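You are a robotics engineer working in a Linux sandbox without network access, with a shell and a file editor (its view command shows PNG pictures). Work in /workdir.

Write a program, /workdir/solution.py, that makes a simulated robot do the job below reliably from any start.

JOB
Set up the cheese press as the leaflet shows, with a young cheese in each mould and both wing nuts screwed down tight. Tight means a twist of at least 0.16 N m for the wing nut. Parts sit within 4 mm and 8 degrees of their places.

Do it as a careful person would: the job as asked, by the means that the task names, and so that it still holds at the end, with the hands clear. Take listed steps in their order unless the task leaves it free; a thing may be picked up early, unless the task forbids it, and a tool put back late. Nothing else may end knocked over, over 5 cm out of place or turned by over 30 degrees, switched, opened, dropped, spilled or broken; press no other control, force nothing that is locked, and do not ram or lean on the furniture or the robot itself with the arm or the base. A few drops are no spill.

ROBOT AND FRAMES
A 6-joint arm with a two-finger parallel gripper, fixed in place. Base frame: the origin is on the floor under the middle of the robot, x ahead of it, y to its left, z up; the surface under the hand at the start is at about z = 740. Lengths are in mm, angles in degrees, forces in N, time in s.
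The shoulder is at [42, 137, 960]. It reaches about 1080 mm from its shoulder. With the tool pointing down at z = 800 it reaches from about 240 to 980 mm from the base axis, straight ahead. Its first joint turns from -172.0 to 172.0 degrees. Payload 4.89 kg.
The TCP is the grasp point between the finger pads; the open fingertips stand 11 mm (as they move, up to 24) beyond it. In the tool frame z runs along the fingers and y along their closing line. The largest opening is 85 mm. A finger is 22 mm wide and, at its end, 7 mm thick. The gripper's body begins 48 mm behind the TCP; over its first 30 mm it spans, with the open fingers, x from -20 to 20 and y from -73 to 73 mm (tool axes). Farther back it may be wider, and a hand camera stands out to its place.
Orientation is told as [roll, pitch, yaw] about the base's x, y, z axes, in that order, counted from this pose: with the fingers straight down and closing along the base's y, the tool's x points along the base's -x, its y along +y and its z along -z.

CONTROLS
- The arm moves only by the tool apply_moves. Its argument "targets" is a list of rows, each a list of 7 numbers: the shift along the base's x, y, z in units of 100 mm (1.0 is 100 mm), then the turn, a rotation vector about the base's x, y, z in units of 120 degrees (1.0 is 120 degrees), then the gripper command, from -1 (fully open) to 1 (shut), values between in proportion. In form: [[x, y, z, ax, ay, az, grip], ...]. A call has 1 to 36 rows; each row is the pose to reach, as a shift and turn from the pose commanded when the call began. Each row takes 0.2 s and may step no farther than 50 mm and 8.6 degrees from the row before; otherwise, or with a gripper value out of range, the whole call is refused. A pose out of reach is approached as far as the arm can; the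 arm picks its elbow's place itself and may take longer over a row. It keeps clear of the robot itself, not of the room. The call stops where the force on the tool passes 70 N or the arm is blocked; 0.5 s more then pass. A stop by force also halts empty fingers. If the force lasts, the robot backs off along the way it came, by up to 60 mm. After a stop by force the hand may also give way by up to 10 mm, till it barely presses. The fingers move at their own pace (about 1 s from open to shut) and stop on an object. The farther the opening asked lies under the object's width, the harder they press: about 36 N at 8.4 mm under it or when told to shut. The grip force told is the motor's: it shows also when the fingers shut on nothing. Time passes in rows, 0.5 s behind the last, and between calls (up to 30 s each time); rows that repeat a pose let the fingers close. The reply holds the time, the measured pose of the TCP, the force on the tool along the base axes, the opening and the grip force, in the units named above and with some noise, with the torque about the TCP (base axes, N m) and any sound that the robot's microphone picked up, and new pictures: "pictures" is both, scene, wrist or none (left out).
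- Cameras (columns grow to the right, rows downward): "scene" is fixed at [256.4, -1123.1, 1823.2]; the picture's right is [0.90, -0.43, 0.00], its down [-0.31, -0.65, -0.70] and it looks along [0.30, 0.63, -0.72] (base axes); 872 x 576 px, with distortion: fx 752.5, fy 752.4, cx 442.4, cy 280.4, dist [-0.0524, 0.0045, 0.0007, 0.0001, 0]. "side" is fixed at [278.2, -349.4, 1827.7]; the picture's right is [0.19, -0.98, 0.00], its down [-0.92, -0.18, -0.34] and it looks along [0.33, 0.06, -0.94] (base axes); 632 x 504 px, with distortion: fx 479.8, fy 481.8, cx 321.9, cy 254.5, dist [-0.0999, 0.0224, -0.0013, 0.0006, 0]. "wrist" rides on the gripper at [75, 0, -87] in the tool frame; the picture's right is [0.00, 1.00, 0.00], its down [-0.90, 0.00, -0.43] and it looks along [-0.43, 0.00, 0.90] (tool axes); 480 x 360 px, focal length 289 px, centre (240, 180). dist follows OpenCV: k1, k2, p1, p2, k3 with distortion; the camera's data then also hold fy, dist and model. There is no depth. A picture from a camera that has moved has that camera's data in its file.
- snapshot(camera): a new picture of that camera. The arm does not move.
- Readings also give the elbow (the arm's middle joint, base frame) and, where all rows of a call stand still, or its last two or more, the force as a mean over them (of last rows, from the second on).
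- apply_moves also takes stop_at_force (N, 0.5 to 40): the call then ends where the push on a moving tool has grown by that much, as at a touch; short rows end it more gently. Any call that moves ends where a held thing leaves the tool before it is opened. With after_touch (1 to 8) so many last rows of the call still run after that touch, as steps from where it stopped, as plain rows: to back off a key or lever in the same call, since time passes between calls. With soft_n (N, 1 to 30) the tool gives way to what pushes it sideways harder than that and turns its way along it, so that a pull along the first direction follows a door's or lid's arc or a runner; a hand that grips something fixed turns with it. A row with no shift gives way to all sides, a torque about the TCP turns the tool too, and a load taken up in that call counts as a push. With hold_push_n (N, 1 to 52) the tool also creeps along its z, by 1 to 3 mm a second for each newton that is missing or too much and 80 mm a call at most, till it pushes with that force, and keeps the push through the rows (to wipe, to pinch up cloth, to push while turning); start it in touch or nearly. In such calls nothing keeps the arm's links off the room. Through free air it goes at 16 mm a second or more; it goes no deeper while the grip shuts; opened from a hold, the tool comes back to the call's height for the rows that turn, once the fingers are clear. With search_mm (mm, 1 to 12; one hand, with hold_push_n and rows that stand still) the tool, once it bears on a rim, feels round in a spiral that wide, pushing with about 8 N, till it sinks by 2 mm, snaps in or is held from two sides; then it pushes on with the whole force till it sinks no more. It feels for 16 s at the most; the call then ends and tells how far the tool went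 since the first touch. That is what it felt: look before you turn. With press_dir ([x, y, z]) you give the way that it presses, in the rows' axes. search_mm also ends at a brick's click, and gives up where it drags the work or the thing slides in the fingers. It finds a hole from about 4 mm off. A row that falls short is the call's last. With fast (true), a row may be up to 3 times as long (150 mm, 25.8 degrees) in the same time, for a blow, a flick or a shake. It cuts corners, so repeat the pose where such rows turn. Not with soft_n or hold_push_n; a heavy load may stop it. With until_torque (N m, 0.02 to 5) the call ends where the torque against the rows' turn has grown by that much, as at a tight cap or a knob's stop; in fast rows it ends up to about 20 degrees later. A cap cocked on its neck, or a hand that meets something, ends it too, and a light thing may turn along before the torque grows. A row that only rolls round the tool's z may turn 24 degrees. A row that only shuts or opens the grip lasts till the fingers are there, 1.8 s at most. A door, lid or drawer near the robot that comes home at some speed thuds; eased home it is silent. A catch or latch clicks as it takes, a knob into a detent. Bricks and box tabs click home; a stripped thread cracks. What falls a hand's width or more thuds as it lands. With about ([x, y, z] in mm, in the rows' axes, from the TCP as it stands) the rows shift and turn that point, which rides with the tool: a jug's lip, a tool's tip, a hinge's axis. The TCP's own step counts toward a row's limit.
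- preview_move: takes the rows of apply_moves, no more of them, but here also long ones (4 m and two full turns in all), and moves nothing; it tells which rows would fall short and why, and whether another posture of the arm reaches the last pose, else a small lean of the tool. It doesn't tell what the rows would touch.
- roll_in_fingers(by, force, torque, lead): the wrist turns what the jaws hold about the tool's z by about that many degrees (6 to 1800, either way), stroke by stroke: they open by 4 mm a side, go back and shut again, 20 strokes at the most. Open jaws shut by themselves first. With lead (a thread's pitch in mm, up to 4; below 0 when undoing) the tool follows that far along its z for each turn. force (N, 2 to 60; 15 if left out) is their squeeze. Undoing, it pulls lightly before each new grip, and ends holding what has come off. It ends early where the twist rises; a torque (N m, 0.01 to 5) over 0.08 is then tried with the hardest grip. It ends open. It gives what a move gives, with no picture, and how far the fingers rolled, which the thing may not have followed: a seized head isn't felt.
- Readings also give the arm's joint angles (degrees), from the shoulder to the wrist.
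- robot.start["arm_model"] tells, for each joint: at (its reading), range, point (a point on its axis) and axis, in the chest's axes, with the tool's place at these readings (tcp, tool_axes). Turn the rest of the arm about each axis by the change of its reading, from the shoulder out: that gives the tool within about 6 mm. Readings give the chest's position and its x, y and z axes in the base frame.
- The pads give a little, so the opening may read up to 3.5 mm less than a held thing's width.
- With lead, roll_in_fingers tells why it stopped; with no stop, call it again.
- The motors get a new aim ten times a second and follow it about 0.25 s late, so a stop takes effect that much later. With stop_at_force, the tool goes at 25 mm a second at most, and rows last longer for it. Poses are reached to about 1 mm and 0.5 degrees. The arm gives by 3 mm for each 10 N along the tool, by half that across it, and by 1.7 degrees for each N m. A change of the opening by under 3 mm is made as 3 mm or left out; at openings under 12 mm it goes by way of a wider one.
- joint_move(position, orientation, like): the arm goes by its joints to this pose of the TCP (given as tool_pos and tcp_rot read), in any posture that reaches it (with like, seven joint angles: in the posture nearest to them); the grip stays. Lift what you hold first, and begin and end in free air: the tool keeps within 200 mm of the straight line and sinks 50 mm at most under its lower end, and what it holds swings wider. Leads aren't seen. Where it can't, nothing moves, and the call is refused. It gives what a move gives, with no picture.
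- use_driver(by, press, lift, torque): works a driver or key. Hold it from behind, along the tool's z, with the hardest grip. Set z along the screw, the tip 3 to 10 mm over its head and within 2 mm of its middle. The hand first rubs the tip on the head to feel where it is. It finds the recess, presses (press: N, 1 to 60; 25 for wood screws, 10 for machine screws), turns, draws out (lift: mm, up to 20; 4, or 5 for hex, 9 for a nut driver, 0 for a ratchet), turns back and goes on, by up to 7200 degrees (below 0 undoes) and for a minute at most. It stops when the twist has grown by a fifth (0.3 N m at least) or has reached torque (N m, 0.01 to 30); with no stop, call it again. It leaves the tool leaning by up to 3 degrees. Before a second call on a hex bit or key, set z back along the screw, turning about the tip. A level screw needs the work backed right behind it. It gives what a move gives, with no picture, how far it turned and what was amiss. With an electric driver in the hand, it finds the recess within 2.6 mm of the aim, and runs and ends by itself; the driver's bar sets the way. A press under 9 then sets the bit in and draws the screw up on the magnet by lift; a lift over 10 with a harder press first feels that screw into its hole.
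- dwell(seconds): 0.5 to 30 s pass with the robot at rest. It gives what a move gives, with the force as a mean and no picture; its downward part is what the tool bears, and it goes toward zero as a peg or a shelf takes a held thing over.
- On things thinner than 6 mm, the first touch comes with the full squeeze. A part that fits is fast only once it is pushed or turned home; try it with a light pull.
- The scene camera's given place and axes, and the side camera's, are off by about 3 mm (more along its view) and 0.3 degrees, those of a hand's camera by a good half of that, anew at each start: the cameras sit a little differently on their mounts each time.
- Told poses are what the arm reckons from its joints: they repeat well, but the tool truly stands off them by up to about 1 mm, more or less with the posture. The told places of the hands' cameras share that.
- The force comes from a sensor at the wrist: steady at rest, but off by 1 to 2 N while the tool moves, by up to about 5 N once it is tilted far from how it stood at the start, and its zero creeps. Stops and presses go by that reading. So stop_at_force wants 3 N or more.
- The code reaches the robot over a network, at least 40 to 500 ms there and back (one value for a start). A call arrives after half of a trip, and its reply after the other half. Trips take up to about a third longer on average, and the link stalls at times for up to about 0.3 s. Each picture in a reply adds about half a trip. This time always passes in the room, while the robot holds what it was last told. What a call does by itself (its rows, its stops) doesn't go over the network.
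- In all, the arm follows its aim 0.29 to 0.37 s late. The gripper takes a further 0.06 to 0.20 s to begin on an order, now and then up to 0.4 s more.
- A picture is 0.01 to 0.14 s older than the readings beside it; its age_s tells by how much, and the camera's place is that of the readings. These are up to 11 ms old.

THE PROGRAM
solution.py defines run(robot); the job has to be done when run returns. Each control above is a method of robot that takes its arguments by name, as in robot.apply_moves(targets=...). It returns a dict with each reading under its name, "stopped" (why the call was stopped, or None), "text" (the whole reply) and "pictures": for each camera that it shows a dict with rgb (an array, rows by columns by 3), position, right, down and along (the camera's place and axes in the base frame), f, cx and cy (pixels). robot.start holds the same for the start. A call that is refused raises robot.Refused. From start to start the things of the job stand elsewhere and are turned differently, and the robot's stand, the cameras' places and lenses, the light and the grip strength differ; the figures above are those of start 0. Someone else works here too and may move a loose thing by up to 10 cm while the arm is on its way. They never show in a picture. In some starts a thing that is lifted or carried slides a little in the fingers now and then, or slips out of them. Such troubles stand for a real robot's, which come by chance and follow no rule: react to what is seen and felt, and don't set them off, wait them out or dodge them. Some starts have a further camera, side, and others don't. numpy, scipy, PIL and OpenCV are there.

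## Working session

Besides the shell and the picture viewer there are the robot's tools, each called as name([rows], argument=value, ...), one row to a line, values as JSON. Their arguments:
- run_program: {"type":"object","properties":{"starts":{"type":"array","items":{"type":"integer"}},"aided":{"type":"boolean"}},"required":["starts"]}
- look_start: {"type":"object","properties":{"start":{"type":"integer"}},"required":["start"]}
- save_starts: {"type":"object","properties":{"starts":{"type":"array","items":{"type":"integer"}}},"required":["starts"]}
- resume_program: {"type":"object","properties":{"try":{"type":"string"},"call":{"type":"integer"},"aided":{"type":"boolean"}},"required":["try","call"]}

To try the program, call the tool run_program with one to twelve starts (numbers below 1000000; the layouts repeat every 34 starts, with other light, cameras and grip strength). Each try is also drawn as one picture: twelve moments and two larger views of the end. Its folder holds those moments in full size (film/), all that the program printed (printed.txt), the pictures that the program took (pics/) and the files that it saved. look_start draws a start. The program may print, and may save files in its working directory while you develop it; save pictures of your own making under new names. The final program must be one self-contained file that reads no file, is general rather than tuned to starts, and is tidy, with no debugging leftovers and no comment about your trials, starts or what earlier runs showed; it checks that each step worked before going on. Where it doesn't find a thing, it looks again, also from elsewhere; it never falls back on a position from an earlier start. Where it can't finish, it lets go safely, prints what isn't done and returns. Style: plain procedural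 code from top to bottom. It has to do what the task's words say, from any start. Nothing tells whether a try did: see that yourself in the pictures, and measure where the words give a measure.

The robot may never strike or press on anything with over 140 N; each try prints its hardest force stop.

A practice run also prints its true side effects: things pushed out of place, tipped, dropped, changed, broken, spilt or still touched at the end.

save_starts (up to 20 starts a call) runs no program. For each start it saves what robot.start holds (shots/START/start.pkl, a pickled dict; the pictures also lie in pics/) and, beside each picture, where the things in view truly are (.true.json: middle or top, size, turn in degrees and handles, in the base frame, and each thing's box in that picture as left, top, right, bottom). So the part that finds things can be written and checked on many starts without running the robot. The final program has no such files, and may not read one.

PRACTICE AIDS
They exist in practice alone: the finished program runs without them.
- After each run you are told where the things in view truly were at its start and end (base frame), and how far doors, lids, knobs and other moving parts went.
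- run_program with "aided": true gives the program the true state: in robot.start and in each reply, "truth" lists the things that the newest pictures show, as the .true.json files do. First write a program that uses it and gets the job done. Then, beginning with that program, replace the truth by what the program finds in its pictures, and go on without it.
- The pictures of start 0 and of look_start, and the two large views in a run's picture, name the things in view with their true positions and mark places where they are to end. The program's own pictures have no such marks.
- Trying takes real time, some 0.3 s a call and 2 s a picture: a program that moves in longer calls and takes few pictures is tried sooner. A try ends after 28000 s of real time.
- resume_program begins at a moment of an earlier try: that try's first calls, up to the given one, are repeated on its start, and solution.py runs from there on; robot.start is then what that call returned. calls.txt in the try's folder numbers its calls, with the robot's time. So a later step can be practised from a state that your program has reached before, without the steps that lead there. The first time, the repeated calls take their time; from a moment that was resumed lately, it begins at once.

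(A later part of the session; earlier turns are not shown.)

```bash
cd /workdir; cat src/g_stock.py src/h_handling.py src/j_run.py
```

```text
# ---------------------------------------------------------------- finding the things

def overview(spots, swivel=0):
    """Pictures from high above these places on the table."""
    views = []
    for spot in spots:
        reach = np.array([*spot, world.table + 390]) - world.shoulder
        reach[:2] *= min(1, 785 / length(reach[:2]))
        travel(pose(world.shoulder + reach, hand_turn(swivel)))
        views.append(look())
    return views


def survey(swivel):
    """Pictures of the whole table, in two rows about the press."""
    centre = world.slate.p[1] if world.slate.known else world.aim.p[1] / 2
    spots = [(420, -290), (420, 0), (420, 290), (680, 270), (680, 0), (680, -270)]
    return overview([(x - abs(swivel), centre + y) for x, y in spots], swivel)


def missing():
    return [part for part in world.parts if not part.known]


def move_press(before):
    """What sits on the slate goes where the slate has gone."""
    if world.slate.R[:, 0] @ before.R[:, 0] < 0:
        world.slate.R = world.slate.R @ turn(Z, 180)
    for part in world.parts:
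        if part.placed:
            set_pose(part, compose(world.slate, compose(inverse(before), part)))


def take_stock(views, centre, radius, toppled):
    """Forgets the things that the pictures contradict and looks for all that are missing."""
    before = pose(world.slate.p, world.slate.R)
    for part in others(world.held):
        if not part.placed and part.shape is not LEAFLET and support(part, views, unseen=1) < 0.5:
            part.known = fit_on_table(part, views) > 0.55
    for shape in SHAPES:
        wanted = [part for part in missing() if part.shape is shape]
        rests = shape.rests if toppled else shape.rests[:1]
        for part, found in zip(wanted, detect(shape, views, centre, radius, rests, len(wanted)) if wanted else ()):
            set_pose(part, found)
            part.known = True
    move_press(before)


def search_table(views=()):
    """Surveys the table, again from other sides while something is missing. The leaflet is
    only in the way, so the job can do without it."""
    for swivel in (0, 30, -30):
        views = list(views[-6:]) + survey(swivel)
        if world.wood is None:
            world.wood = table_colour(views)
        for toppled in (False, True):
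            if missing():
                take_stock(views, np.array([700, world.aim.p[1] + 270]), 800, toppled)
        if not missing():
            break
    names = [part.shape.name for part in missing() if part.shape is not LEAFLET]
    if names:
        raise RuntimeError("not found: " + ", ".join(names))
    return views


def find_everything():
    """Finds the slate, then the parts about it, and notes how far the table reaches at least."""
    glance = overview([(400, world.aim.p[1] / 2)])
    for found in detect(SLATE, glance, np.array([700, world.aim.p[1]]), 600, [UPRIGHT]):
        set_pose(world.slate, found)
        world.slate.known = True
    search_table()
    corners = np.vstack(solid_corners(others()))
    world.wall = max(corners[:, 0].max() + 25, max(part.p[0] for part in others()) + 110)
    world.area = ConvexHull([part.p[:2] for part in others() if part.shape is not LEAFLET]).equations


def feel_height():
    """Touches the slate between its rods, which tells the height of the table."""
    point = world.slate.p + (26 + fingertip(0)) * Z
    tools = [pose(point + HOVER * Z, hand_turn(heading(world.slate.R[:, 0]) + side * 90)) for side in SIDES]
    world.opening = 0
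    travel(tools[pose_costs(tools, hand_balls(0), others()).argmin()])
    if fit_on_table(world.slate, [look()]) < 0.5:
        raise RuntimeError("the slate is not where it was")
    change = lower(point - 12 * Z, [point[2]]) - 12
    touched = world.reading["stopped"]
    rise()
    if not touched:
        raise RuntimeError("the slate was not felt")
    world.table += change
    for part in world.parts:
        part.p[2] += change


def gauge_rods():
    """Measures the rods from several sides, and with them how the camera sits on the hand."""
    slate, before = world.slate, pose(world.slate.p, world.slate.R)
    world.opening, world.focus = OPEN, slate.p
    tips = [slate.p + slate.R @ [side * ROD_X, 0, ROD_TOP - 25] for side in SIDES]
    views = [view for tip in tips for view in look_around(tip, 100, 195)]
    slate.R, slate.p[2] = stood_up(slate.R), world.table
    fit_on_table(slate, views)
    if fit(slate, views, (2, 2, 0, 0.15, 0.15, 1), mount_leeway=(1.5, 1.5, 1.5, 0.3, 0.3, 0.3)) < 0.5:
        raise RuntimeError("the slate is not where it was")
    move_press(before)


# ---------------------------------------------------------------- taking and putting

def confirm(part, views, doubt=4.0, least=0.5):
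    """Refines the place of a part that is in view. A lying one may have rolled or tipped."""
    guesses = [pose(part.p, part.R)]
    if abs(part.R[2, 2]) < 0.9:
        yaw = turn(Z, heading(part.R[:, 2]) + 90)
        guesses += [make_part(part.shape, middle(part), yaw @ R) for R in part.shape.rests if abs(R[2, 2]) < 0.9]
    fits = [(least, guesses[0])]
    for guess in guesses:
        set_pose(part, guess)
        fits.append((fit_on_table(part, views, doubt, (8, 5, 3, 2, 1.5)), pose(part.p, part.R)))
    seen, best = max(fits, key=lambda f: f[0])
    set_pose(part, best)
    if seen <= least:
        raise RuntimeError(f"the {part.shape.name} is not where it was")


def see_grasp(view, leeway):
    """Refines how the held part sits in the fingers, and returns the picture's support."""
    seen = fit(world.held, [view], leeway, world.tool.R, (3, 2, 1.5) if max(leeway) < 2 else (16, 10, 6, 3, 2, 1.5))
    world.grasp = compose(inverse(world.tool), world.held)
    return seen


def check_grasp(view):
    """Notices if the held part has slid or swung in the fingers."""
    part, grasp = world.held, world.grasp
    sag = 1.0 if part.shape is TRAY else 0.1
    tries = [(see_grasp(view, (0.1, 0.1, 0.1, sag, 0.3, 0.2)), world.grasp)]
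    if tries[0][0] < world.grasp_support - 0.08:
        for drop in (0, 4, 8):
            set_pose(part, shifted(compose(world.tool, grasp), -drop * Z))
            tries.append((see_grasp(view, (3, 0.2, 3, sag, 5, 0.5)) - 0.03, world.grasp))
        world.grasp_support, world.grasp = max(tries, key=lambda t: t[0])
        set_pose(part, compose(world.tool, world.grasp))


def squeeze(part, grip):
    """Shuts the fingers on the part; on a cheese just so far that they carry it."""
    opening = grip.shut
    set_grip(opening)
    while part.shape is CHEESE and world.reading["finger_force"] < 3 and opening > grip.shut - 3:
        opening -= np.clip((4.5 - world.reading["finger_force"]) / 3.3, 0.4, 0.8)
        set_grip(opening + 6)
        set_grip(opening)


def take(part, grip):
    """Comes down on the part by sight and grips it."""
    if grip is None:
        raise RuntimeError(f"no way to grip the {part.shape.name}")
    world.focus, world.grip, world.opening = middle(part), grip, grip.opening
    hold, rest = compose(inverse(part), grip.tool), part.R[2]
    views = []
    if part.shape is BAR:
        across = heading(part.R[:, 0]) + 90
        views = look_from(middle(part), [across if np.cos(np.radians(across)) > 0 else across + 180], 230)
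    travel(shifted(grip.tool, HOVER * Z))
    confirm(part, views + [look()])
    if angle_between(part.R[2], rest) > 5:
        raise RuntimeError(f"the {part.shape.name} has rolled over")
    goal = compose(part, hold)
    if not np.isfinite(pose_costs([goal], hand_balls(grip.opening - 2), others(part))[0]):
        raise RuntimeError(f"no room to grip the {part.shape.name}")
    travel(shifted(goal, 45 * Z))
    if lower(goal.p, [goal.p[2] - 4], force=5) > 2.5:
        raise RuntimeError(f"the fingers met something at the {part.shape.name}")
    before = middle(part)
    confirm(part, views + [look()], 1.5, 0.35)
    if length(middle(part) - before) > 3:
        raise RuntimeError(f"the {part.shape.name} has shifted")
    squeeze(part, grip)
    if not holds():
        raise RuntimeError(f"the {part.shape.name} was not gripped")
    world.held, world.grasp = part, compose(inverse(world.tool), part)
    world.rest = stood_up(part.R) if upright(part) else part.R
    world.grasp.p[1] -= (world.grasp.p + world.grasp.R @ grip.point)[1]
    set_pose(part, compose(world.tool, world.grasp))
    world.grasp_support = see_grasp(look(), (0.2 if part.shape is BAR else 1, 0.5, 0.1, 0.3 if upright(part) else 6, 0.3, 1))
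    rise(30)


def tool_for(place):
    """The tool's pose that brings the held part to a place."""
    return compose(place, inverse(world.grasp))


def bring_over(place, height):
    """Carries the held part to so high above a place, and looks how it then sits in the fingers."""
    travel(shifted(tool_for(place), (height + 25) * Z))
    world.focus, view = place.p, look()
    check_grasp(view)
    return view


def let_go():
    world.held = None
    set_grip(world.grip.opening)
    rise()


def put_down(R):
    """Sets the held part down at a free place, turned like R but for its yaw."""
    part = world.held
    place = free_place(part, R)
    bring_over(place, 0)
    goal = tool_for(place)
    travel(shifted(goal, 15 * Z))
    if lower(goal.p - 1.2 * Z, [goal.p[2]]) > 5:
        raise RuntimeError(f"something is in the way of the {part.shape.name}")
    let_go()
    set_pose(part, settled(place))
    confirm(part, [look()])


def make_ready(part):
    """Fetches the part nearer and stands it up, till it can be taken from straight above."""
    for _ in range(5):
        if plain_grip(part):
            return
        take(part, next_grip(part) or fetching_grip(part))
        put_down(world.grip.release)
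    raise RuntimeError(f"the {part.shape.name} cannot be made ready")


# ---------------------------------------------------------------- the job

def recover():
    """After a mishap: gets clear, looks where things are now, and puts down what is held."""
    if not world.held:
        set_grip(max(world.grip.opening, world.width))
    rise()
    if not world.held:
        world.opening = OPEN
    if world.area is not None:
        spot = np.array([*world.focus[:2], world.table + 20])
        take_stock(look_around(spot, 60, 340), spot, 260, toppled=True)
        if any(part.shape is not LEAFLET for part in missing()):
            search_table()
    if world.held:
        put_down(world.rest)


def insist(action, *arguments):
    """Does one step, and tries it anew after each mishap."""
    for attempt in range(6):
        try:
            if attempt:
                recover()
            return action(*arguments)
        except RuntimeError as error:
            print(f"Trouble: {error}.")
    raise RuntimeError("too many mishaps")


def withdraw():
    """Sets down what is still held and takes the hand up and away."""
    if world.held:
        try:
            put_down(world.rest)
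        except RuntimeError:
            pass
    if world.held:
        lower(world.aim.p - (middle(world.held)[2] - world.table) * Z, [])
    let_go()
    overview([(420, world.aim.p[1] / 2)])


def begin(robot):
    start = robot.start
    world.robot, world.held, world.wood, world.area = robot, None, None, None
    note(start)
    world.aim, world.focus, world.opening = world.tool, world.tool.p, OPEN
    world.grip = Record(width=OPEN, opening=OPEN)
    world.shoulder = np.add(start["chest position"], start["arm_model"]["point"][0])
    world.table, world.wall = 740.0, np.inf
    picture = start["pictures"]["wrist"]
    eye = pose(picture["position"], np.transpose([picture[axis] for axis in ("right", "down", "along")]))
    world.mount = compose(inverse(world.tool), eye)
    world.mount.R = Rotation.from_matrix(world.mount.R).as_matrix()
    world.parts = [make_part(shape, 0 * Z, np.eye(3)) for shape in SHAPES + SHAPES[4:]]
    for part in world.parts:
        part.known = False
    world.slate = world.parts[0]


def run(robot):
    begin(robot)
    slate = world.slate
    (tray,), moulds, cheeses, followers, (bar,), springs, nuts = (
        [part for part in world.parts if part.shape is shape]
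        for shape in (TRAY, MOULD, CHEESE, FOLLOWER, BAR, SPRING, NUT))
    steps = [("find the parts", find_everything), ("feel the slate", feel_height), ("measure the rods", gauge_rods)]
    steps += [("bring the parts within reach", make_ready, part) for part in world.parts[2:]]
    steps += [("put the tray on the slate", put_in, tray, slate, 0)]
    steps += [("stand a mould in the tray", put_in, m, tray, side * SEAT_X) for m, side in zip(moulds, SIDES)]
    steps += [("put a cheese in a mould", put_in, c, m, 0) for c, m in zip(cheeses, moulds)]
    steps += [("set a follower on a cheese", put_in, f, m, 0) for f, m in zip(followers, moulds)]
    steps += [("measure the rods", gauge_rods), ("lay the bar on the followers", put_in, bar, slate, 0)]
    steps += [("slip a spring over a rod", put_in, s, slate, side * ROD_X) for s, side in zip(springs, SIDES)]
    steps += [("start a wing nut on a rod", put_in, n, slate, side * ROD_X) for n, side in zip(nuts, SIDES)]
    steps += [("screw a wing nut down tight", screw_down, nut) for nut in nuts]
    try:
        while steps:
            insist(*steps[0][1:])
            steps.pop(0)
        print("The press is set up.")
    except (RuntimeError, robot.Refused) as error:
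        print(f"Gave up: {error}. Not done: {'; '.join(dict.fromkeys(step[0] for step in steps))}.")
    try:
        withdraw()
    except (RuntimeError, robot.Refused) as error:
        print(f"The hand could not withdraw: {error}.")
```

```bash
cd /workdir; cat src/i_press.py; cat dev/debug.py dev/exp1.py dev/t10.py dev/mock.py dev/lib.py
```

```text
# ---------------------------------------------------------------- building the press
# For each shape: the heights of its underside, over that of the thing it goes on, at which
# it comes to rest and at which it enters.

SEATS = {"tray": (26, 32.5), "mould": (4, 10.4), "cheese": (4, 70), "follower": (44, 70),
         "bar": (130, ROD_TOP), "spring": (146, ROD_TOP), "wing nut": (186.5, ROD_TOP)}
NUT_SEATED, PITCH = 178.0, 1.45
TIGHT = 0.25


def seat_point(part, base, offset):
    """Where the part's underside comes to rest, and how far above that it enters."""
    rest, entry = SEATS[part.shape.name]
    return base.p + base.R @ [offset, 0, rest], entry - rest


def seat_turn(part, base, offset):
    """Of the turns in which the held part fits, the one that suits the arm best."""
    point, _ = seat_point(part, base, offset)
    if part.shape is NUT:
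        return stood_up(hand_turn(heading(point - world.shoulder) + 90) @ world.grasp.R)
    if part.shape.round:
        turns = [turn(Z, yaw) @ stood_up(part.R) for yaw in range(0, 360, 10)]
    else:
        turns = [turn(Z, heading(base.R[:, 0]) + yaw) for yaw in (0, 180)]
    sunk = 45 * Z * (part.shape is CHEESE)
    costs = pose_costs([tool_for(pose(point + sunk, R)) for R in turns], hand_balls(world.grip.opening),
                       [other for other in others(part) if other is not base or base.shape is not MOULD])
    if not np.isfinite(costs).any():
        raise RuntimeError(f"no room to put the {part.shape.name} in")
    return turns[costs.argmin()]


def check_base(base, view):
    if support(world.slate, [view], unseen=1) < 0.35:
        raise RuntimeError("the slate is not where it was")
    if base is not world.slate:
        fit(base, [view], (0.4, 0.4, 0, 0, 0, 0 if base.shape.round else 0.2), reaches=(2, 1.5))


def insert(part, base, offset, R):
    """Lowers the held part into its seat, feeling for the way in if it lands on a rim.
    Returns whether it got there."""
    point, entry = seat_point(part, base, offset)
    check_base(base, bring_over(pose(point, R), entry))
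    point, entry = seat_point(part, base, offset)
    travel(shifted(tool_for(pose(point, R)), (entry + 12) * Z))
    goal = point - world.tool.R @ world.grasp.p
    marks = [goal[2], goal[2] + entry]
    if base.shape is MOULD:
        goal[2] = max(goal[2], base.p[2] + 72 + fingertip(world.grip.width))
    slack = 20 if part.shape is SPRING else 2.5
    if lower(goal, marks) > slack and part.shape is not CHEESE:
        send([(0 * Z, 0 * Z)] * 5, hold_push_n=3, search_mm=3)
        check_load()
    return world.tool.p[2] - goal[2] < slack


def spin(degrees, step, sink=0.0, **options):
    """Turns the tool about the upright, clockwise if below 0. True if nothing stopped it."""
    count = int(np.ceil(abs(degrees) / step))
    return send([(-sink * k / count * Z, degrees * k / count * Z) for k in range(1, count + 1)], **options)


def start_thread():
    """Turns the held nut on under a light push, and tries with a light pull if it has taken."""
    spin(-240, 20, hold_push_n=3)
    follow([world.aim] * 2)
    height, pushing = world.tool.p[2], world.reading["contact_force"][2]
    follow([shifted(world.aim, 2.5 * Z)] * 3)
    taken = world.tool.p[2] - height < 1.2 and world.reading["contact_force"][2] < pushing - 2
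    follow([shifted(world.aim, -2.5 * Z)])
    check_load()
    return taken


def cheese_shows(mould, view):
    """Whether the inside of the mould is yellower than its wall."""
    away = unit((mould.p - camera(view).p) * [1, 1, 0])
    inside, wall = (np.median(sample(tone(view), project(view, mould.p + points[None]))[0], axis=0) for points in
                    (circle(6, 44) + 8 * away, circle(3, 45) * [0.3, 0.3, 1] - 30 * away))
    return inside[1] > wall[1] + 0.03


def check_seated(part, base, offset):
    """Looks whether the part sits in its place, and notes where exactly."""
    point, _ = seat_point(part, base, offset)
    view = look()
    if part.shape is CHEESE:
        part.p = point
        seated = cheese_shows(base, view)
    else:
        views = [view] + (look_from(point, [heading(point - world.shoulder)], 200) if part.shape is TRAY else [])
        part.p, part.R = point, stood_up(part.R)
        seen = fit(part, views, (1.5, 1.5, 1.5, 1, 1, 0 if part.shape.round else 2))
        seated = seen > 0.4 and length(part.p - point) < 3.5 and tilt_of(part.R) < 6
        if seated and part.shape in (TRAY, MOULD):
            part.p[2], part.R = point[2], stood_up(part.R)
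            fit(part, views, (1.5, 1.5, 0, 0, 0, 0 if part.shape.round else 1), reaches=(3, 2, 1.5))
    if not seated:
        raise RuntimeError(f"the {part.shape.name} does not sit in its place")
    part.placed = True


def put_in(part, base, offset):
    """One step of the leaflet: the part goes onto the base, so far along it from its middle."""
    make_ready(part)
    take(part, plain_grip(part))
    for _ in range(3):
        if insert(part, base, offset, seat_turn(part, base, offset)) and (part.shape is not NUT or start_thread()):
            let_go()
            return check_seated(part, base, offset)
        rise(max(20, base.p[2] + SEATS[part.shape.name][1] + 15 - part.p[2]))
    raise RuntimeError(f"the {part.shape.name} does not go in")


def twist():
    """The torque against turning clockwise, as the middle one of three readings."""
    readings = []
    for _ in range(3):
        note(world.robot.dwell(seconds=0.5))
        readings.append(world.reading["torque"][2])
    return float(np.median(readings))


def turn_nut(nut, degrees, step, **options):
    """Turns the gripped nut clockwise, following its thread. True if the torque stayed low."""
    before = world.tool.R
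    free = spin(-degrees, step, PITCH * degrees / 360, **options)
    turned = (30 - heading((world.tool.R @ before.T)[:, 0])) % 360 - 30
    nut.R = turn(Z, -turned) @ nut.R
    nut.p[2] = max(nut.p[2] - PITCH * turned / 360, world.slate.p[2] + NUT_SEATED)
    return free


def screw_down(nut):
    """Grips the nut by its hub and runs it down by half turns, then tightens it by degrees."""
    world.focus = nut.p
    world.grip = Record(width=18, opening=55)
    world.opening = world.grip.opening
    reach = (fingertip(18) + 4) * Z
    tools = [pose(nut.p + reach, hand_turn(heading(nut.R[:, 0]) + yaw)) for yaw in (0, 180)]
    tool = min(tools, key=lambda t: abs(stance(t)[5] + 1.4))
    travel(shifted(tool, 45 * Z))
    if lower(tool.p, [], force=5) > 2.5:
        raise RuntimeError("the fingers met something at the wing nut")
    for _ in range(24):
        idle = world.reading["torque"][2]
        set_grip(0)
        if not holds():
            raise RuntimeError("the wing nut was not gripped")
        room = 140 - np.degrees(stance(world.aim)[5])
        if not turn_nut(nut, min(180, room), 8, until_torque=0.11):
            for _ in range(10):
                torque = twist() - idle
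                if torque >= TIGHT:
                    let_go()
                    return check_screwed_down(nut, torque)
                turn_nut(nut, 3, 3)
        set_grip(world.grip.opening)
        back = np.clip(np.degrees(stance(world.aim)[5]) + 170, 0, 359) // 180 * 180
        if back:
            spin(back, 23)
    raise RuntimeError("the wing nut does not get tight")


def check_screwed_down(nut, torque):
    views = look_around(nut.p + 8 * Z, 60, 180)
    fit(nut, views, (0.5, 0.5, 3, 0, 0, 20), reaches=(10, 6, 3, 2, 1.5))
    gap = nut.p[2] - world.slate.p[2] - NUT_SEATED
    if gap > 3:
        raise RuntimeError(f"the wing nut is stuck {gap:.0f} mm above its spring")
    print(f"wing nut tightened to {torque:.2f} N m")




# ================================================================ development only
import pickle as _pk, time as _time, traceback as _tb
_D = Record(log=None, looks=[], truth=None, calls=0, t0=_time.process_time())
def _say(*a):
    if _D.log is None: _D.log = open("log.txt", "w")
    _D.log.write(" ".join(map(str, a)) + "\n"); _D.log.flush()
def _r(v, n=1): return np.round(np.asarray(v, float), n).tolist()
def _true(part):
    c = [t for t in (_D.truth or []) if t["name"].split()[-1] == part.shape.name.split()[-1]]
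    if not c: return ""
    t = min(c, key=lambda t: length(np.array(t["centre"]) - middle(part)))
    e = f"err {_r(middle(part) - t['centre'])} tilt {angle_between(part.R[:, 2], Z):.1f}/{t['tilt']}"
    if not part.shape.round: e += f" dyaw {(heading(part.R[:, 0]) - t['yaw'] + 90) % 180 - 90:.1f}"
    return e
class _Spy:
    def __init__(s, r): s.r, s.start, s.Refused = r, r.start, r.Refused
    def __getattr__(s, name):
        def call(**k):
            r = getattr(s.r, name)(**k); _D.calls += 1
            if name == "snapshot":
                _D.truth = r.get("truth")
                _D.looks.append(dict(call=_D.calls, tool=(world.tool.p, world.tool.R), width=world.width, truth=_D.truth, table=world.table,
                    mount=(world.mount.p, world.mount.R), held=[p is world.held for p in world.parts], f=r["pictures"]["wrist"]["f"],
                    parts=[(p.shape.name, p.p.copy(), p.R, p.known, p.placed) for p in world.parts]))
                _pk.dump(_D.looks, open("looks.pkl", "wb")); _say(f"    {_D.calls} LOOK {len(_D.looks) - 1}")
            else:
                extra = [l for l in r["text"].split("\n") if l.split(":")[0] not in ("time_s", "tool_pos", "tcp_rot", "contact_force", "mean force", "torque", "opening", "finger_force", "joint angles", "elbow", "chest position", "chest axes", "joints allow a turn about the tool's z of", "truth")]
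                _say(f"    {_D.calls} t{r['time_s']} n{len(k.get('targets', []))}", *[f"{a[:5]}={b}" for a, b in k.items() if a != "targets"], r["tool_pos"], r["tcp_rot"], "F", r["contact_force"], "T", r["torque"][2], "w", r["opening"], r["finger_force"], " | ".join(extra)[:230])
            return r
        return call
def _wrap(name, show):
    f = globals()[name]
    def g(*a, **k):
        out = f(*a, **k); _say(" ", name, show(out, *a, **k)); return out
    globals()[name] = g
def _trace(name):
    f = globals()[name]
    def g(*a, **k):
        _say(name, *[x.shape.name if hasattr(x, "known") else f"tilt{x.tilt} c{x.cost:.0f}" if hasattr(x, "tilt") else "" for x in a], f"cpu {_time.process_time() - _D.t0:.0f}")
        try: return f(*a, **k)
        except RuntimeError as e:
            _say("!!", name, e); raise
    globals()[name] = g
_fit, _detect = fit, detect
def fit(part, views, leeway, *a, **k):
    m, R = middle(part), part.R; s = _fit(part, views, leeway, *a, **k)
    if any(part is p for p in world.parts):
        _say(f"  fit {part.shape.name} v{len(views)} {list(leeway)} s={s:.2f} moved {_r(middle(part) - m)} {_r(rotvec(part.R @ R.T))} at {_r(part.p)}", _true(part))
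    return s
_wrap("detect", lambda out, shape, *a, **k: f"{shape.name} {[(_r(p.p), round(heading(p.R[:, 0])), round(angle_between(p.R[:, 2], Z))) for p in out]}")
_wrap("gauge_rods", lambda out: f"mount {_r(world.mount.p, 2)} {_r(rotvec(world.mount.R), 2)} table {world.table:.1f} wall {world.wall:.0f}")
_wrap("check_grasp", lambda out, v: f"support {support(world.held, [v]):.2f}/{world.grasp_support:.2f} grasp {_r(world.grasp.p)} {_true(world.held)}")
_wrap("check_base", lambda out, b, v: f"slate support {support(world.slate, [v], 1):.2f}")
_wrap("lower", lambda out, *a, **k: f"short {out:.1f}")
_wrap("start_thread", lambda out: out)
_wrap("cheese_shows", lambda out, *a: out)
for _n in "put_in take put_down insert screw_down recover search_table find_everything feel_height check_seated".split(): _trace(_n)
_run = run
def run(robot):
    try: _run(_Spy(robot))
    except Exception:
        print(_tb.format_exc()[-900:])
    print(f"sim {world.reading['time_s']} cpu {_time.process_time() - _D.t0:.0f}")


def _lay(nut, target, tilts):
    """take the nut and put it down at this tilt"""
    opts = []
    for g, side in product(grips(nut, tilts), SIDES):
        swing = turn(unit(g.tool.R[:, 1] * [1, 1, 0]), side * (tilt_of(nut.R) - target)); after = swing @ g.tool.R
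        if g.width > 40 and abs(tilt_of(swing @ nut.R) - target) < 3 and -62 < np.degrees(np.arctan2(-after[2, 0], -after[2, 2])) < 37:
            opts.append(Record(**{**vars(g), "release": swing @ nut.R}))
    g = best_grip(nut, opts)
    state = f"from tilt {tilt_of(nut.R):.0f} roll {90 - angle_between(nut.R[:, 0], Z):.0f} share {LEAN_SHARE} grip {g and g.tilt} to {target}:"
    if g is None: return print(state, "no grip")
    try:
        take(nut, g); w = world.width; s = world.grasp_support; roll = 90 - angle_between(nut.R[:, 0], Z); put_down(g.release)
        print(state, f"ok w {w} s {s:.2f} roll {roll:.0f} ->", _true(nut)[4:])
    except RuntimeError as e:
        print(state, e); recover()
def _run(robot):
    global LEAN_SHARE
    begin(robot); find_everything(); feel_height(); gauge_rods()
    nut = min((p for p in world.parts if p.shape is NUT), key=lambda p: -distance_to(others(p), p.p[None], 200)[0])
    for share, tilt, target in [(0, 5, 24), (.5, 5, 24), (0, 15, 12), (.5, 15, 12), (0, 30, 0), (.5, 30, 0), (0, -45, 12), (.5, -45, 12)]:
        LEAN_SHARE = .5
        if upright(nut): _lay(nut, 90, (-55, 30))
        elif abs(nut.R[2, 0]) < .1: _lay(nut, 90, (0, 10, -10))
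        LEAN_SHARE = share
        _lay(nut, target, (tilt,))
    for tilts in ((0,), (35,)):
        if upright(nut): _lay(nut, 90, (-55, 30))
        _lay(nut, 123, (0, 10, -10))
        _lay(nut, 90 if tilts == (0,) else 27, tilts)
from lib import *
ims=[]
for a in sys.argv[1:]:
    if '_' in a: run=a; continue
    k=int(a); reset(); state(run,k); v=rview(run,k); P=[world.held] if world.held else [min(others(),key=lambda p:length(middle(p)-world.tool.p))]
    ims.append(label(draw(v,P,zoom=P[0],size=320),run[4:]+' '+a))
sheet(ims,4)
from lib import *
class Rob:
    class Refused(Exception): pass
    def __init__(s,n):
        s.start=pickle.load(open(f'/workdir/shots/{n}/start.pkl','rb')); s.p=np.array(s.start['tool_pos'],float); s.R=Rotation.from_euler('xyz',s.start['tcp_rot'],degrees=True).as_matrix()@TOOL_DOWN; s.t=0; s.w=85; s.pics=0; s.calls=0
    def rd(s,stop=None):
        w=max(s.w,world.grip.width if s.w<world.grip.width<80 else 0)
        return dict(tool_pos=s.p,tcp_rot=Rotation.from_matrix(s.R@TOOL_DOWN).as_euler('xyz',degrees=True),opening=w,finger_force=5,stopped=stop,contact_force=[0,0,0],torque=[0,0,0])
    def apply_moves(s,targets,**k):
        T=np.array(targets); assert len(T)<=36; q,Q=s.p,s.R
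        for r in T:
            p=s.p+r[:3]*100; R=turn(r[3:6]*120,1)@s.R; a=rotvec(R@Q.T)
            assert length(p-q)<=50,length(p-q)
            assert length(a)<=8.6 or (length(a)<=24 and abs(unit(a)@R[:,2])>.99),length(a)
            assert arm_at(stance(pose(p,R))[None]).reached[0],(p,np.degrees(stance(pose(p,R))[3:]))
            q,Q=p,R
        s.p,s.R=q,Q; s.w=(1-T[-1,6])*42.5; s.t+=.2*len(T)+.7; s.calls+=1
        return s.rd()
def mock(n):
    r=Rob(n); T=truth(n); log=[]
    def fe():
        P=tparts(T)
        if not any(p.shape is LEAFLET for p in P):
            P.append(make_part(LEAFLET,[max(887,P[0].p[0]+270),P[0].p[1]-370],turn(Z,-8)))
            while distance_to([P[-1]],np.vstack(solid_corners(P[:-1])),50).min()<15: P[-1].p[0]+=10
        for w in world.parts:
            k=[i for i,p in enumerate(P) if p.shape is w.shape][0]; set_pose(w,P.pop(k)); w.known=True
        sol.survey(0)
        world.wall=np.vstack(solid_corners(others()))[:,0].max()+25
        world.area=ConvexHull([p.p[:2] for p in others() if p.shape is not LEAFLET]).equations
    def look(): r.pics+=1; return None
    def cs(part,base,off):
        part.p=seat_point(part,base,off)[0]; part.placed=True
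    def ins(action,*a):
        t=time.time()
        try: action(*a)
        except RuntimeError as e:
            if action is sol.feel_height and 'felt' in str(e): return
            log.append(f'!!{action.__name__} {a[0].shape.name if a else ""}: {e}'); world.held=None
        if time.time()-t>8: log.append(f'[{time.time()-t:.0f}s]')
    def tk(part,grip):
        if grip and (grip.tilt or grip.cost or clearance(stance(grip.tool)[None],hand_balls(grip.opening),others(part))[0]<5): log.append(f'{part.shape.name[-4:]}:{grip.tilt}/c{grip.cost:.0f}/g{clearance(stance(grip.tool)[None],hand_balls(grip.opening),others(part))[0]:.0f}')
        TK(part,grip)
    sol.find_everything=fe; sol.look=look; sol.fit=lambda *a,**k:1; sol.support=lambda *a,**k:1; sol.check_seated=cs; sol.insist=ins; sol.take=tk
    sol.start_thread=lambda: sol.spin(-240,20); sol.screw_down=lambda n:None; sol.print=lambda *a:None
    t=time.time(); sol.run(r); print(n,f'sim {r.t:.0f}s calls {r.calls} pics {r.pics} cpu {time.time()-t:.0f}',' '.join(log),flush=True)
def why(st,b,parts):
    a=arm_at(st[None]); c=np.vstack([a.balls[0],st[:3]+b[:,:3]@a.R[0].T]); r=np.r_[a.radii,b[:,3]]
    if not a.reached[0]: return f'unreached bend {a.bend[0]:.0f} {np.degrees(st[3:]).round()}'
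    L=[(c[:,2]-740-r+15*(r<8),'table'),(world.wall-c[:,0]-r,'wall')]+[(distance_to([o],c,90)-r,o.shape.name) for o in parts]
    d,n=min(L,key=lambda l:l[0].min()); return f'{d.min():.0f} {n} ball{d.argmin()}'
PP=sol.plan_path
def pp(start,goal,balls,parts):
    c=PP(start,goal,balls,parts)
    if c is None and os.environ.get('V'):
        a,b=stance(start),stance(goal); print('  from',a[:3].round(),np.degrees(a[3:]).round(),why(a,balls,parts),'to',b[:3].round(),np.degrees(b[3:]).round(),why(b,balls,parts))
        for h in 740+np.array([150,210,270,340,440]):
            cs=[a,raised(a,h),raised(b,h),b]; path=np.vstack([np.linspace(c,d,20) for c,d in zip(cs,cs[1:])]); g=clearance(path,balls,parts); k=g.argmin(); print('     ',h,k,path[k,:3].round(),why(path[k],balls,parts))
        os.environ['V']=os.environ['V'][1:]
    return c
import os
sol.plan_path=pp
TK=sol.take
for n in map(int,sys.argv[1:]): mock(n)
import sys,glob,pickle,json,time,numpy as np,cv2,types
np.set_printoptions(precision=2,suppress=True,linewidth=200)
src=''.join(open(f).read() for f in sorted(glob.glob('/workdir/src/[a-y]_*.py')))
open('/tmp/sol.py','w').write(src)
sys.path.insert(0,'/tmp'); sys.path.insert(0,'/workdir/dev')
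from sol import *
import sol
from reach import truth
SH={'slate':SLATE,'leaflet':LEAFLET,'tray':TRAY,'bar':BAR,'mould':MOULD,'cheese':CHEESE,'follower':FOLLOWER,'spring':SPRING,'nut':NUT}
def reset():
    world.table=740.; world.parts=[]; world.wood=None; world.held=None
    world.mount=pose([75,0,-87],np.array([[0,1,0],[-.9026,0,-.4305],[-.4305,0,.9026]]).T)
def lv(f):
    w=pickle.load(open(f,'rb')); return make_view(w,pose(w['tool_pos'],w['R']),w['opening'])
def tparts(T):
    out=[]
    for t in T:
        s=SH[t['name'].split()[-1]]; out.append(make_part(s,t['centre'],turn(Z,t['yaw']+90*(s is LEAFLET))@turn(X,t['tilt'])))
    return out
def draw(view,parts,zoom=None,size=480):
    im=np.ascontiguousarray(view.rgb[:,:,::-1]).astype(np.uint8); A=np.array([[2,0,.5],[0,2,.5]],float); sz=(960,720)
    if zoom is not None:
        uv=project(view,zoom.p+zoom.shape.corners@zoom.R.T); uv=np.clip(uv,0,[480,360]); m=(uv.min(0)+uv.max(0))/2; h=(uv.max(0)-uv.min(0)).max()/2+10; s=size/2/h
        A=np.array([[s,0,size/2-m[0]*s],[0,s,size/2-m[1]*s]]); sz=(size,size)
    im=cv2.warpAffine(im,A,sz,flags=cv2.INTER_CUBIC)
    for p in parts:
        for m in edge_matches(p,[view],2):
            uv=m.target-m.normals*m.offset[:,None]
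            for q,ok in zip(uv*A[0,0]+A[:,2],m.found&(abs(m.offset)<1.1)):
                cv2.circle(im,(int(round(q[0])),int(round(q[1]))),1,(0,255,0) if ok else (0,0,255),-1)
    return im
def sheet(ims,k,f='/workdir/dev/v.png'):
    ims=list(ims)
    while len(ims)%k: ims.append(ims[0]*0)
    cv2.imwrite(f,np.vstack([np.hstack(ims[i:i+k]) for i in range(0,len(ims),k)]))
def tparts(T):
    out=[]
    for t in T:
        s=SH[t['name'].split()[-1]]; out.append(make_part(s,t['centre'],turn(Z,t['yaw']+90*(s is LEAFLET))@turn(X,t['tilt'])))
    return out
def survey_views(s,pat='x_s?.pkl'):
    V=[lv(f) for f in sorted(glob.glob(f'/workdir/runs/009_start{s}/'+pat))]
    return V
STARTS=[1,2,4,8,9,13,17,18,20,22,28,30]
def fitted(s):
    P,m=pickle.load(open(f'/workdir/dev/fit{s}.pkl','rb')); return [Record(shape=[x for x in SH.values() if x.name==n][0],p=p,R=R,placed=False,known=True) for n,p,R in P],m
BYNAME={s.name:s for s in SHAPES}
_L={}
def looks(run):
    if run not in _L: _L[run]=pickle.load(open(f'/workdir/runs/{run}/looks.pkl','rb'))
    return _L[run]
def state(run,k):
    L=looks(run)[k]; world.table=L['table']; world.mount=pose(*L['mount']); world.shoulder=np.array([60,0,960.])
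    world.parts=[Record(shape=BYNAME[n],p=p.copy(),R=R,known=kn,placed=pl) for n,p,R,kn,pl in L['parts']]; world.slate=world.parts[0]
    world.held=next((p for p,h in zip(world.parts,L['held']) if h),None); world.tool=pose(*L['tool']); world.width=L['width']
    if world.held: world.grasp=compose(inverse(world.tool),world.held)
    return L
def rview(run,k):
    L=looks(run)[k]; F=sorted(glob.glob(f'/workdir/runs/{run}/pics/*_wrist.png'))[1:]
    return make_view(dict(rgb=cv2.imread(F[k])[:,:,::-1],f=L['f'],cx=240,cy=180),pose(*L['tool']),L['width'])
def label(im,t): cv2.putText(im,str(t),(4,16),0,.55,(0,255,255),2); return im
```

```bash
cd /workdir; ls runs | tail -12; cat runs/014_start7/printed.txt; grep -v '^    [0-9]' runs/014_start7/log.txt | sed -n 20,90p | cut -c1-220
```

```text
012_start0
013_start0
013_start10
013_start14
013_start2
013_start3
013_start33
013_start5
013_start7
014_start14
014_start33
014_start7
from tilt 90 roll 0 share 0.5 grip -10 to 90: ok w 44.0 s 0.83 roll -0 -> [0.5, 0.2, -0.0] tilt 90.0/90 dyaw 1.3
from tilt 90 roll 22 share 0 grip 5 to 24: the wing nut was not gripped
from tilt 123 roll 0 share 0.5 grip 0 to 90: ok w 44.0 s 0.62 roll -0 -> [-0.4, 0.3, -0.0] tilt 90.0/90 dyaw 1.9
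from tilt 90 roll 22 share 0.5 grip 5 to 24: the wing nut was not gripped
from tilt 90 roll 22 share 0 grip None to 12: no grip
from tilt 90 roll 22 share 0.5 grip None to 12: no grip
from tilt 90 roll 22 share 0 grip 30 to 0: the wing nut was not gripped
from tilt 90 roll -22 share 0.5 grip 30 to 0: the wing nut has left the fingers
from tilt 90 roll -22 share 0 grip -45 to 12: the wing nut was not gripped
from tilt 90 roll -22 share 0.5 grip -45 to 12: the wing nut has rolled over
from tilt 90 roll 0 share 0.5 grip 0 to 123: the wing nut has rolled over
from tilt 90 roll -22 share 0.5 grip 0 to 90: the wing nut was not gripped
from tilt 90 roll -22 share 0.5 grip 0 to 123: the wing nut was not gripped
from tilt 90 roll -22 share 0.5 grip 35 to 27: the wing nut has left the fingers
sim 392.9 cpu 34
  fit wing nut v1 [4.0, 4.0, 0, 0, 0, 8] s=0.73 moved [0.5, -0.7, 0.0] [0.0, 0.0, 0.9] at [625.3, -9.6, 748.9] err [0.5, -0.4, -0.1] tilt 90.0/90 dyaw 0.4
  fit wing nut v1 [4.0, 4.0, 0, 0, 0, 8] s=0.53 moved [0.5, -0.9, 0.0] [-0.0, -0.0, -3.5] at [624.6, -10.4, 749.0] err [0.4, -0.5, -0.0] tilt 90.0/90 dyaw -4.1
  fit wing nut v1 [4.0, 4.0, 0, 0, 0, 8] s=0.53 moved [1.2, -0.4, 0.0] [-0.0, 0.0, 6.8] at [626.7, -8.5, 749.0] err [1.1, -0.0, -0.0] tilt 90.0/90 dyaw 6.2
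  fit wing nut v1 [4.0, 4.0, 0, 0, 0, 8] s=0.64 moved [1.7, -2.1, 0.0] [0.0, 0.0, 0.9] at [625.2, -9.6, 753.1] err [1.7, -1.7, -2.1] tilt 123.0/90 dyaw 0.3
  lower short 0.4
  fit wing nut v1 [1.5, 1.5, 0, 0, 0, 8] s=0.79 moved [0.2, -0.2, 0.0] [0.0, 0.0, -0.5] at [625.4, -9.9, 748.9] err [0.7, -0.6, -0.1] tilt 90.0/90 dyaw -0.1
  fit wing nut v1 [1.5, 1.5, 0, 0, 0, 8] s=0.79 moved [0.2, -0.2, 0.0] [0.0, 0.0, -0.5] at [625.4, -9.9, 748.9] err [0.7, -0.6, -0.1] tilt 90.0/90 dyaw -0.1
  fit wing nut v1 [1.5, 1.5, 0, 0, 0, 8] s=0.57 moved [0.1, -0.3, 0.0] [-0.0, -0.0, -0.6] at [625.3, -10.0, 749.0] err [0.6, -0.7, -0.0] tilt 90.0/90 dyaw -0.2
  fit wing nut v1 [1.5, 1.5, 0, 0, 0, 8] s=0.46 moved [0.7, 0.1, 0.0] [-0.0, 0.0, 7.1] at [626.9, -8.5, 749.0] err [1.1, -0.3, -0.0] tilt 90.0/90 dyaw 7.5
  fit wing nut v1 [1.5, 1.5, 0, 0, 0, 8] s=0.51 moved [2.2, -2.1, 0.0] [-0.0, -0.0, -2.0] at [626.0, -10.6, 753.1] err [2.7, -2.5, -2.1] tilt 123.0/90 dyaw -1.6
  fit wing nut v1 [1, 0.5, 0.1, 6, 0.3, 1] s=0.83 moved [0.1, 0.0, 0.0] [0.2, -0.1, -0.2] at [625.3, -10.0, 748.9] err [0.6, -0.7, -0.1] tilt 90.0/90 dyaw -0.3
put_down  cpu 15
  fit wing nut v1 [0.1, 0.1, 0.1, 0.1, 0.3, 0.2] s=0.86 moved [0.0, 0.0, 0.0] [0.0, 0.0, 0.0] at [760.8, -67.3, 773.8] err [0.2, 0.1, -1.2] tilt 90.0/90 dyaw 0.3
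  check_grasp support 0.86/0.83 grasp [-19.2, -0.1, 12.1] err [0.2, 0.1, -1.2] tilt 90.0/90 dyaw 0.3
  lower short 1.0
  fit wing nut v1 [4.0, 4.0, 0, 0, 0, 8] s=0.61 moved [2.1, 2.1, 0.0] [0.0, -0.0, 4.5] at [763.8, -64.7, 748.9] err [0.6, 0.1, -0.1] tilt 90.0/90 dyaw 5.0
  fit wing nut v1 [4.0, 4.0, 0, 0, 0, 8] s=0.59 moved [2.1, 2.1, 0.0] [0.0, 0.0, 4.5] at [763.8, -64.7, 748.9] err [0.5, 0.1, -0.1] tilt 90.0/90 dyaw 5.0
  fit wing nut v1 [4.0, 4.0, 0, 0, 0, 8] s=0.71 moved [2.1, 2.3, 0.0] [0.0, -0.0, 0.8] at [763.3, -65.1, 749.0] err [0.5, 0.2, -0.0] tilt 90.0/90 dyaw 1.3
  fit wing nut v1 [4.0, 4.0, 0, 0, 0, 8] s=0.53 moved [2.7, 2.0, 0.0] [-0.0, 0.0, 12.3] at [765.4, -63.6, 749.0] err [1.1, -0.0, -0.0] tilt 90.0/90 dyaw 12.7
  fit wing nut v1 [4.0, 4.0, 0, 0, 0, 8] s=0.49 moved [3.0, 1.3, 0.0] [0.0, 0.0, 6.2] at [763.6, -64.1, 753.1] err [1.5, -0.8, -2.1] tilt 123.0/90 dyaw 6.6
take wing nut tilt5 c2 cpu 15
  fit wing nut v1 [4.0, 4.0, 0, 0, 0, 8] s=0.74 moved [-0.3, 0.1, 0.0] [0.0, -0.0, -0.9] at [762.9, -65.1, 749.0] err [0.2, 0.3, -0.0] tilt 90.0/90 dyaw 0.4
  fit wing nut v1 [4.0, 4.0, 0, 0, 0, 8] s=0.62 moved [-0.1, -0.2, 0.0] [-0.0, 0.0, 5.8] at [764.0, -64.4, 748.9] err [0.5, -0.0, -0.1] tilt 90.0/90 dyaw 7.1
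  fit wing nut v1 [4.0, 4.0, 0, 0, 0, 8] s=0.74 moved [-0.3, 0.1, 0.0] [-0.0, -0.0, -0.9] at [762.9, -65.1, 749.0] err [0.2, 0.3, -0.0] tilt 90.0/90 dyaw 0.4
  fit wing nut v1 [4.0, 4.0, 0, 0, 0, 8] s=0.39 moved [0.8, -0.3, 0.0] [-0.0, 0.0, 15.3] at [766.0, -63.0, 749.0] err [1.3, -0.1, -0.0] tilt 90.0/90 dyaw 16.6
  fit wing nut v1 [4.0, 4.0, 0, 0, 0, 8] s=0.42 moved [1.9, -1.4, 0.0] [0.0, 0.0, 8.0] at [764.8, -64.2, 753.1] err [2.4, -1.2, -2.1] tilt 123.0/90 dyaw 9.3
  lower short -0.1
  fit wing nut v1 [1.5, 1.5, 0, 0, 0, 8] s=0.75 moved [0.4, 0.1, 0.0] [-0.0, -0.0, -0.5] at [763.2, -65.1, 749.0] err [0.7, 0.4, -0.0] tilt 90.0/90 dyaw -0.1
  fit wing nut v1 [1.5, 1.5, 0, 0, 0, 8] s=0.48 moved [0.9, -0.3, 0.0] [0.0, 0.0, 10.5] at [765.2, -63.8, 748.9] err [1.1, 0.0, -0.1] tilt 90.0/90 dyaw 10.9
  fit wing nut v1 [1.5, 1.5, 0, 0, 0, 8] s=0.75 moved [0.4, 0.1, 0.0] [0.0, 0.0, -0.5] at [763.2, -65.1, 749.0] err [0.7, 0.4, -0.0] tilt 90.0/90 dyaw -0.1
  fit wing nut v1 [1.5, 1.5, 0, 0, 0, 8] s=0.33 moved [0.3, 0.0, 0.0] [0.0, -0.0, 11.7] at [764.7, -63.3, 749.0] err [0.5, 0.3, -0.0] tilt 90.0/90 dyaw 12.1
  fit wing nut v1 [1.5, 1.5, 0, 0, 0, 8] s=0.34 moved [2.3, -1.8, 0.0] [-0.0, -0.0, 5.5] at [764.6, -64.9, 753.1] err [2.6, -1.5, -2.1] tilt 123.0/90 dyaw 5.9
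!! take the wing nut was not gripped
recover cpu 15
  fit wing nut v3 [4.0, 4.0, 0, 0, 0, 8] s=0.00 moved [2.7, 0.6, 0.0] [0.0, 0.0, -1.3] at [765.7, -64.7, 749.0] err [-40.7, 28.0, 1.0] tilt 90.0/124 dyaw -16.4
  fit mould v3 [4.0, 4.0, 0, 0, 0, 0] s=0.91 moved [-1.4, -0.6, 0.0] [0.0, 0.0, 0.0] at [537.6, 11.2, 739.2] err [-0.4, 0.2, -0.8] tilt 0.0/0
  detect wing nut [([791.4, -78.8, 753.1], 57, 123)]
take wing nut tilt0 c0 cpu 18
  fit wing nut v1 [4.0, 4.0, 0, 0, 0, 8] s=0.71 moved [0.4, 0.1, 0.0] [-0.0, -0.0, 0.7] at [791.7, -78.8, 753.1] err [0.7, 0.1, -1.1] tilt 123.0/124 dyaw 0.2
  fit wing nut v1 [4.0, 4.0, 0, 0, 0, 8] s=0.40 moved [0.8, 0.0, 0.0] [0.0, 0.0, 1.5] at [790.5, -78.0, 748.9] err [1.1, -0.0, 0.9] tilt 90.0/124 dyaw 1.1
  fit wing nut v1 [4.0, 4.0, 0, 0, 0, 8] s=0.32 moved [-0.6, 0.5, 0.0] [-0.0, 0.0, 0.2] at [789.2, -77.3, 749.0] err [-0.3, 0.5, 1.0] tilt 90.0/124 dyaw -0.2
  fit wing nut v1 [4.0, 4.0, 0, 0, 0, 8] s=0.30 moved [-0.8, 0.7, 0.0] [0.0, -0.0, 0.2] at [789.1, -77.1, 749.0] err [-0.4, 0.7, 1.0] tilt 90.0/124 dyaw -0.2
  fit wing nut v1 [4.0, 4.0, 0, 0, 0, 8] s=0.71 moved [0.4, 0.1, 0.0] [0.0, -0.0, 0.7] at [791.7, -78.8, 753.1] err [0.7, 0.1, -1.1] tilt 123.0/124 dyaw 0.2
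  lower short 0.4
  fit wing nut v1 [1.5, 1.5, 0, 0, 0, 8] s=0.66 moved [0.5, -0.1, 0.0] [-0.0, 0.0, -0.7] at [792.3, -78.8, 753.1] err [1.3, -0.1, -1.1] tilt 123.0/124 dyaw -0.5
  fit wing nut v1 [1.5, 1.5, 0, 0, 0, 8] s=0.30 moved [0.3, 0.1, 0.0] [0.0, 0.0, 1.2] at [790.3, -77.9, 748.9] err [1.0, 0.2, 0.9] tilt 90.0/124 dyaw 1.5
  fit wing nut v1 [1.5, 1.5, 0, 0, 0, 8] s=0.30 moved [-0.3, 0.2, 0.0] [-0.0, -0.0, -1.2] at [790.1, -77.4, 749.0] err [0.5, 0.3, 1.0] tilt 90.0/124 dyaw -1.0
  fit wing nut v1 [1.5, 1.5, 0, 0, 0, 8] s=0.30 moved [-0.4, -0.4, 0.0] [-0.0, 0.0, 2.2] at [789.6, -78.6, 749.0] err [0.3, -0.4, 1.0] tilt 90.0/124 dyaw 2.4
  fit wing nut v1 [1.5, 1.5, 0, 0, 0, 8] s=0.66 moved [0.5, -0.1, 0.0] [0.0, 0.0, -0.7] at [792.3, -78.8, 753.1] err [1.3, -0.1, -1.1] tilt 123.0/124 dyaw -0.5
  fit wing nut v1 [1, 0.5, 0.1, 6, 0.3, 1] s=0.62 moved [-0.1, -0.0, 0.0] [-0.1, 0.2, 0.2] at [792.3, -78.9, 753.1] err [1.2, -0.1, -1.1] tilt 123.1/124 dyaw -0.3
put_down  cpu 18
  fit wing nut v1 [0.1, 0.1, 0.1, 0.1, 0.3, 0.2] s=0.70 moved [-0.0, -0.0, 0.0] [0.0, 0.1, 0.0] at [743.5, -52.7, 773.8] err [1.0, -1.0, -0.2] tilt 90.0/91 dyaw -0.7
  check_grasp support 0.70/0.62 grasp [14.2, 0.1, 9.4] err [1.0, -1.0, -0.2] tilt 90.0/91 dyaw -0.7
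  lower short 1.2
  fit wing nut v1 [4.0, 4.0, 0, 0, 0, 8] s=0.50 moved [-4.2, -2.8, 0.0] [-0.0, -0.0, -6.2] at [740.4, -54.6, 748.9] err [-0.8, -0.9, -0.1] tilt 90.0/90 dyaw -5.6
  fit wing nut v1 [4.0, 4.0, 0, 0, 0, 8] s=0.50 moved [-4.2, -2.8, 0.0] [-0.0, -0.0, -6.2] at [740.4, -54.6, 748.9] err [-0.8, -0.9, -0.1] tilt 90.0/90 dyaw -5.6
  fit wing nut v1 [4.0, 4.0, 0, 0, 0, 8] s=0.71 moved [-3.8, -1.6, 0.0] [-0.0, 0.0, 1.4] at [740.0, -54.7, 749.0] err [-0.4, 0.3, -0.0] tilt 90.0/90 dyaw 1.9
  fit wing nut v1 [4.0, 4.0, 0, 0, 0, 8] s=0.31 moved [-2.3, 0.4, 0.0] [0.0, 0.0, 11.6] at [740.6, -54.4, 749.0] err [1.2, 2.4, -0.0] tilt 90.0/90 dyaw 12.2
  fit wing nut v1 [4.0, 4.0, 0, 0, 0, 8] s=0.36 moved [-3.6, -1.8, 0.0] [0.0, 0.0, -0.6] at [741.9, -55.5, 753.1] err [-0.2, 0.2, -2.1] tilt 123.0/90 dyaw -0.0
take wing nut tilt5 c2 cpu 19
  fit wing nut v1 [4.0, 4.0, 0, 0, 0, 8] s=0.78 moved [0.1, -0.5, 0.0] [-0.0, -0.0, -2.3] at [740.4, -54.8, 749.0] err [-0.3, -0.2, -0.0] tilt 90.0/90 dyaw -0.4
  fit wing nut v1 [4.0, 4.0, 0, 0, 0, 8] s=0.60 moved [-0.4, -0.4, 0.0] [0.0, 0.0, 4.6] at [739.1, -55.8, 748.9] err [-0.8, -0.0, -0.1] tilt 90.0/90 dyaw 6.6
  fit wing nut v1 [4.0, 4.0, 0, 0, 0, 8] s=0.78 moved [0.1, -0.5, 0.0] [-0.0, -0.0, -2.3] at [740.4, -54.8, 749.0] err [-0.3, -0.2, -0.0] tilt 90.0/90 dyaw -0.4
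  fit wing nut v1 [4.0, 4.0, 0, 0, 0, 8] s=0.36 moved [-0.8, 1.0, 0.0] [0.0, -0.0, 14.0] at [738.1, -56.2, 749.0] err [-1.2, 1.3, -0.0] tilt 90.0/90 dyaw 15.9
  fit wing nut v1 [4.0, 4.0, 0, 0, 0, 8] s=0.42 moved [-3.7, 1.6, 0.0] [0.0, -0.0, 2.4] at [737.7, -54.3, 753.1] err [-4.1, 1.9, -2.1] tilt 123.0/90 dyaw 4.4
  lower short -0.1
  fit wing nut v1 [1.5, 1.5, 0, 0, 0, 8] s=0.83 moved [-0.1, 0.1, 0.0] [-0.0, 0.0, -0.9] at [740.4, -54.5, 749.0] err [-0.4, -0.1, -0.0] tilt 90.0/90 dyaw -1.3
  fit wing nut v1 [1.5, 1.5, 0, 0, 0, 8] s=0.56 moved [-0.2, 0.2, 0.0] [0.0, 0.0, 6.1] at [739.5, -55.6, 748.9] err [-0.5, 0.0, -0.1] tilt 90.0/90 dyaw 5.7
  fit wing nut v1 [1.5, 1.5, 0, 0, 0, 8] s=0.83 moved [-0.1, 0.1, 0.0] [-0.0, 0.0, -0.9] at [740.4, -54.5, 749.0] err [-0.4, -0.1, -0.0] tilt 90.0/90 dyaw -1.3
  fit wing nut v1 [1.5, 1.5, 0, 0, 0, 8] s=0.39 moved [0.1, 0.6, 0.0] [0.0, 0.0, 5.4] at [739.9, -55.1, 749.0] err [-0.2, 0.4, -0.0] tilt 90.0/90 dyaw 5.0
  fit wing nut v1 [1.5, 1.5, 0, 0, 0, 8] s=0.32 moved [-0.4, -0.4, 0.0] [0.0, 0.0, -1.0] at [741.6, -56.0, 753.1] err [-0.7, -0.5, -2.1] tilt 123.0/90 dyaw -1.4
```

```bash
cd /workdir/dev; OMP_NUM_THREADS=1 python3 t10.py 014_start7 19 20 29 30 014_start33 19 20 29 30 44 45 49 50
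```

```text
(no output)
```

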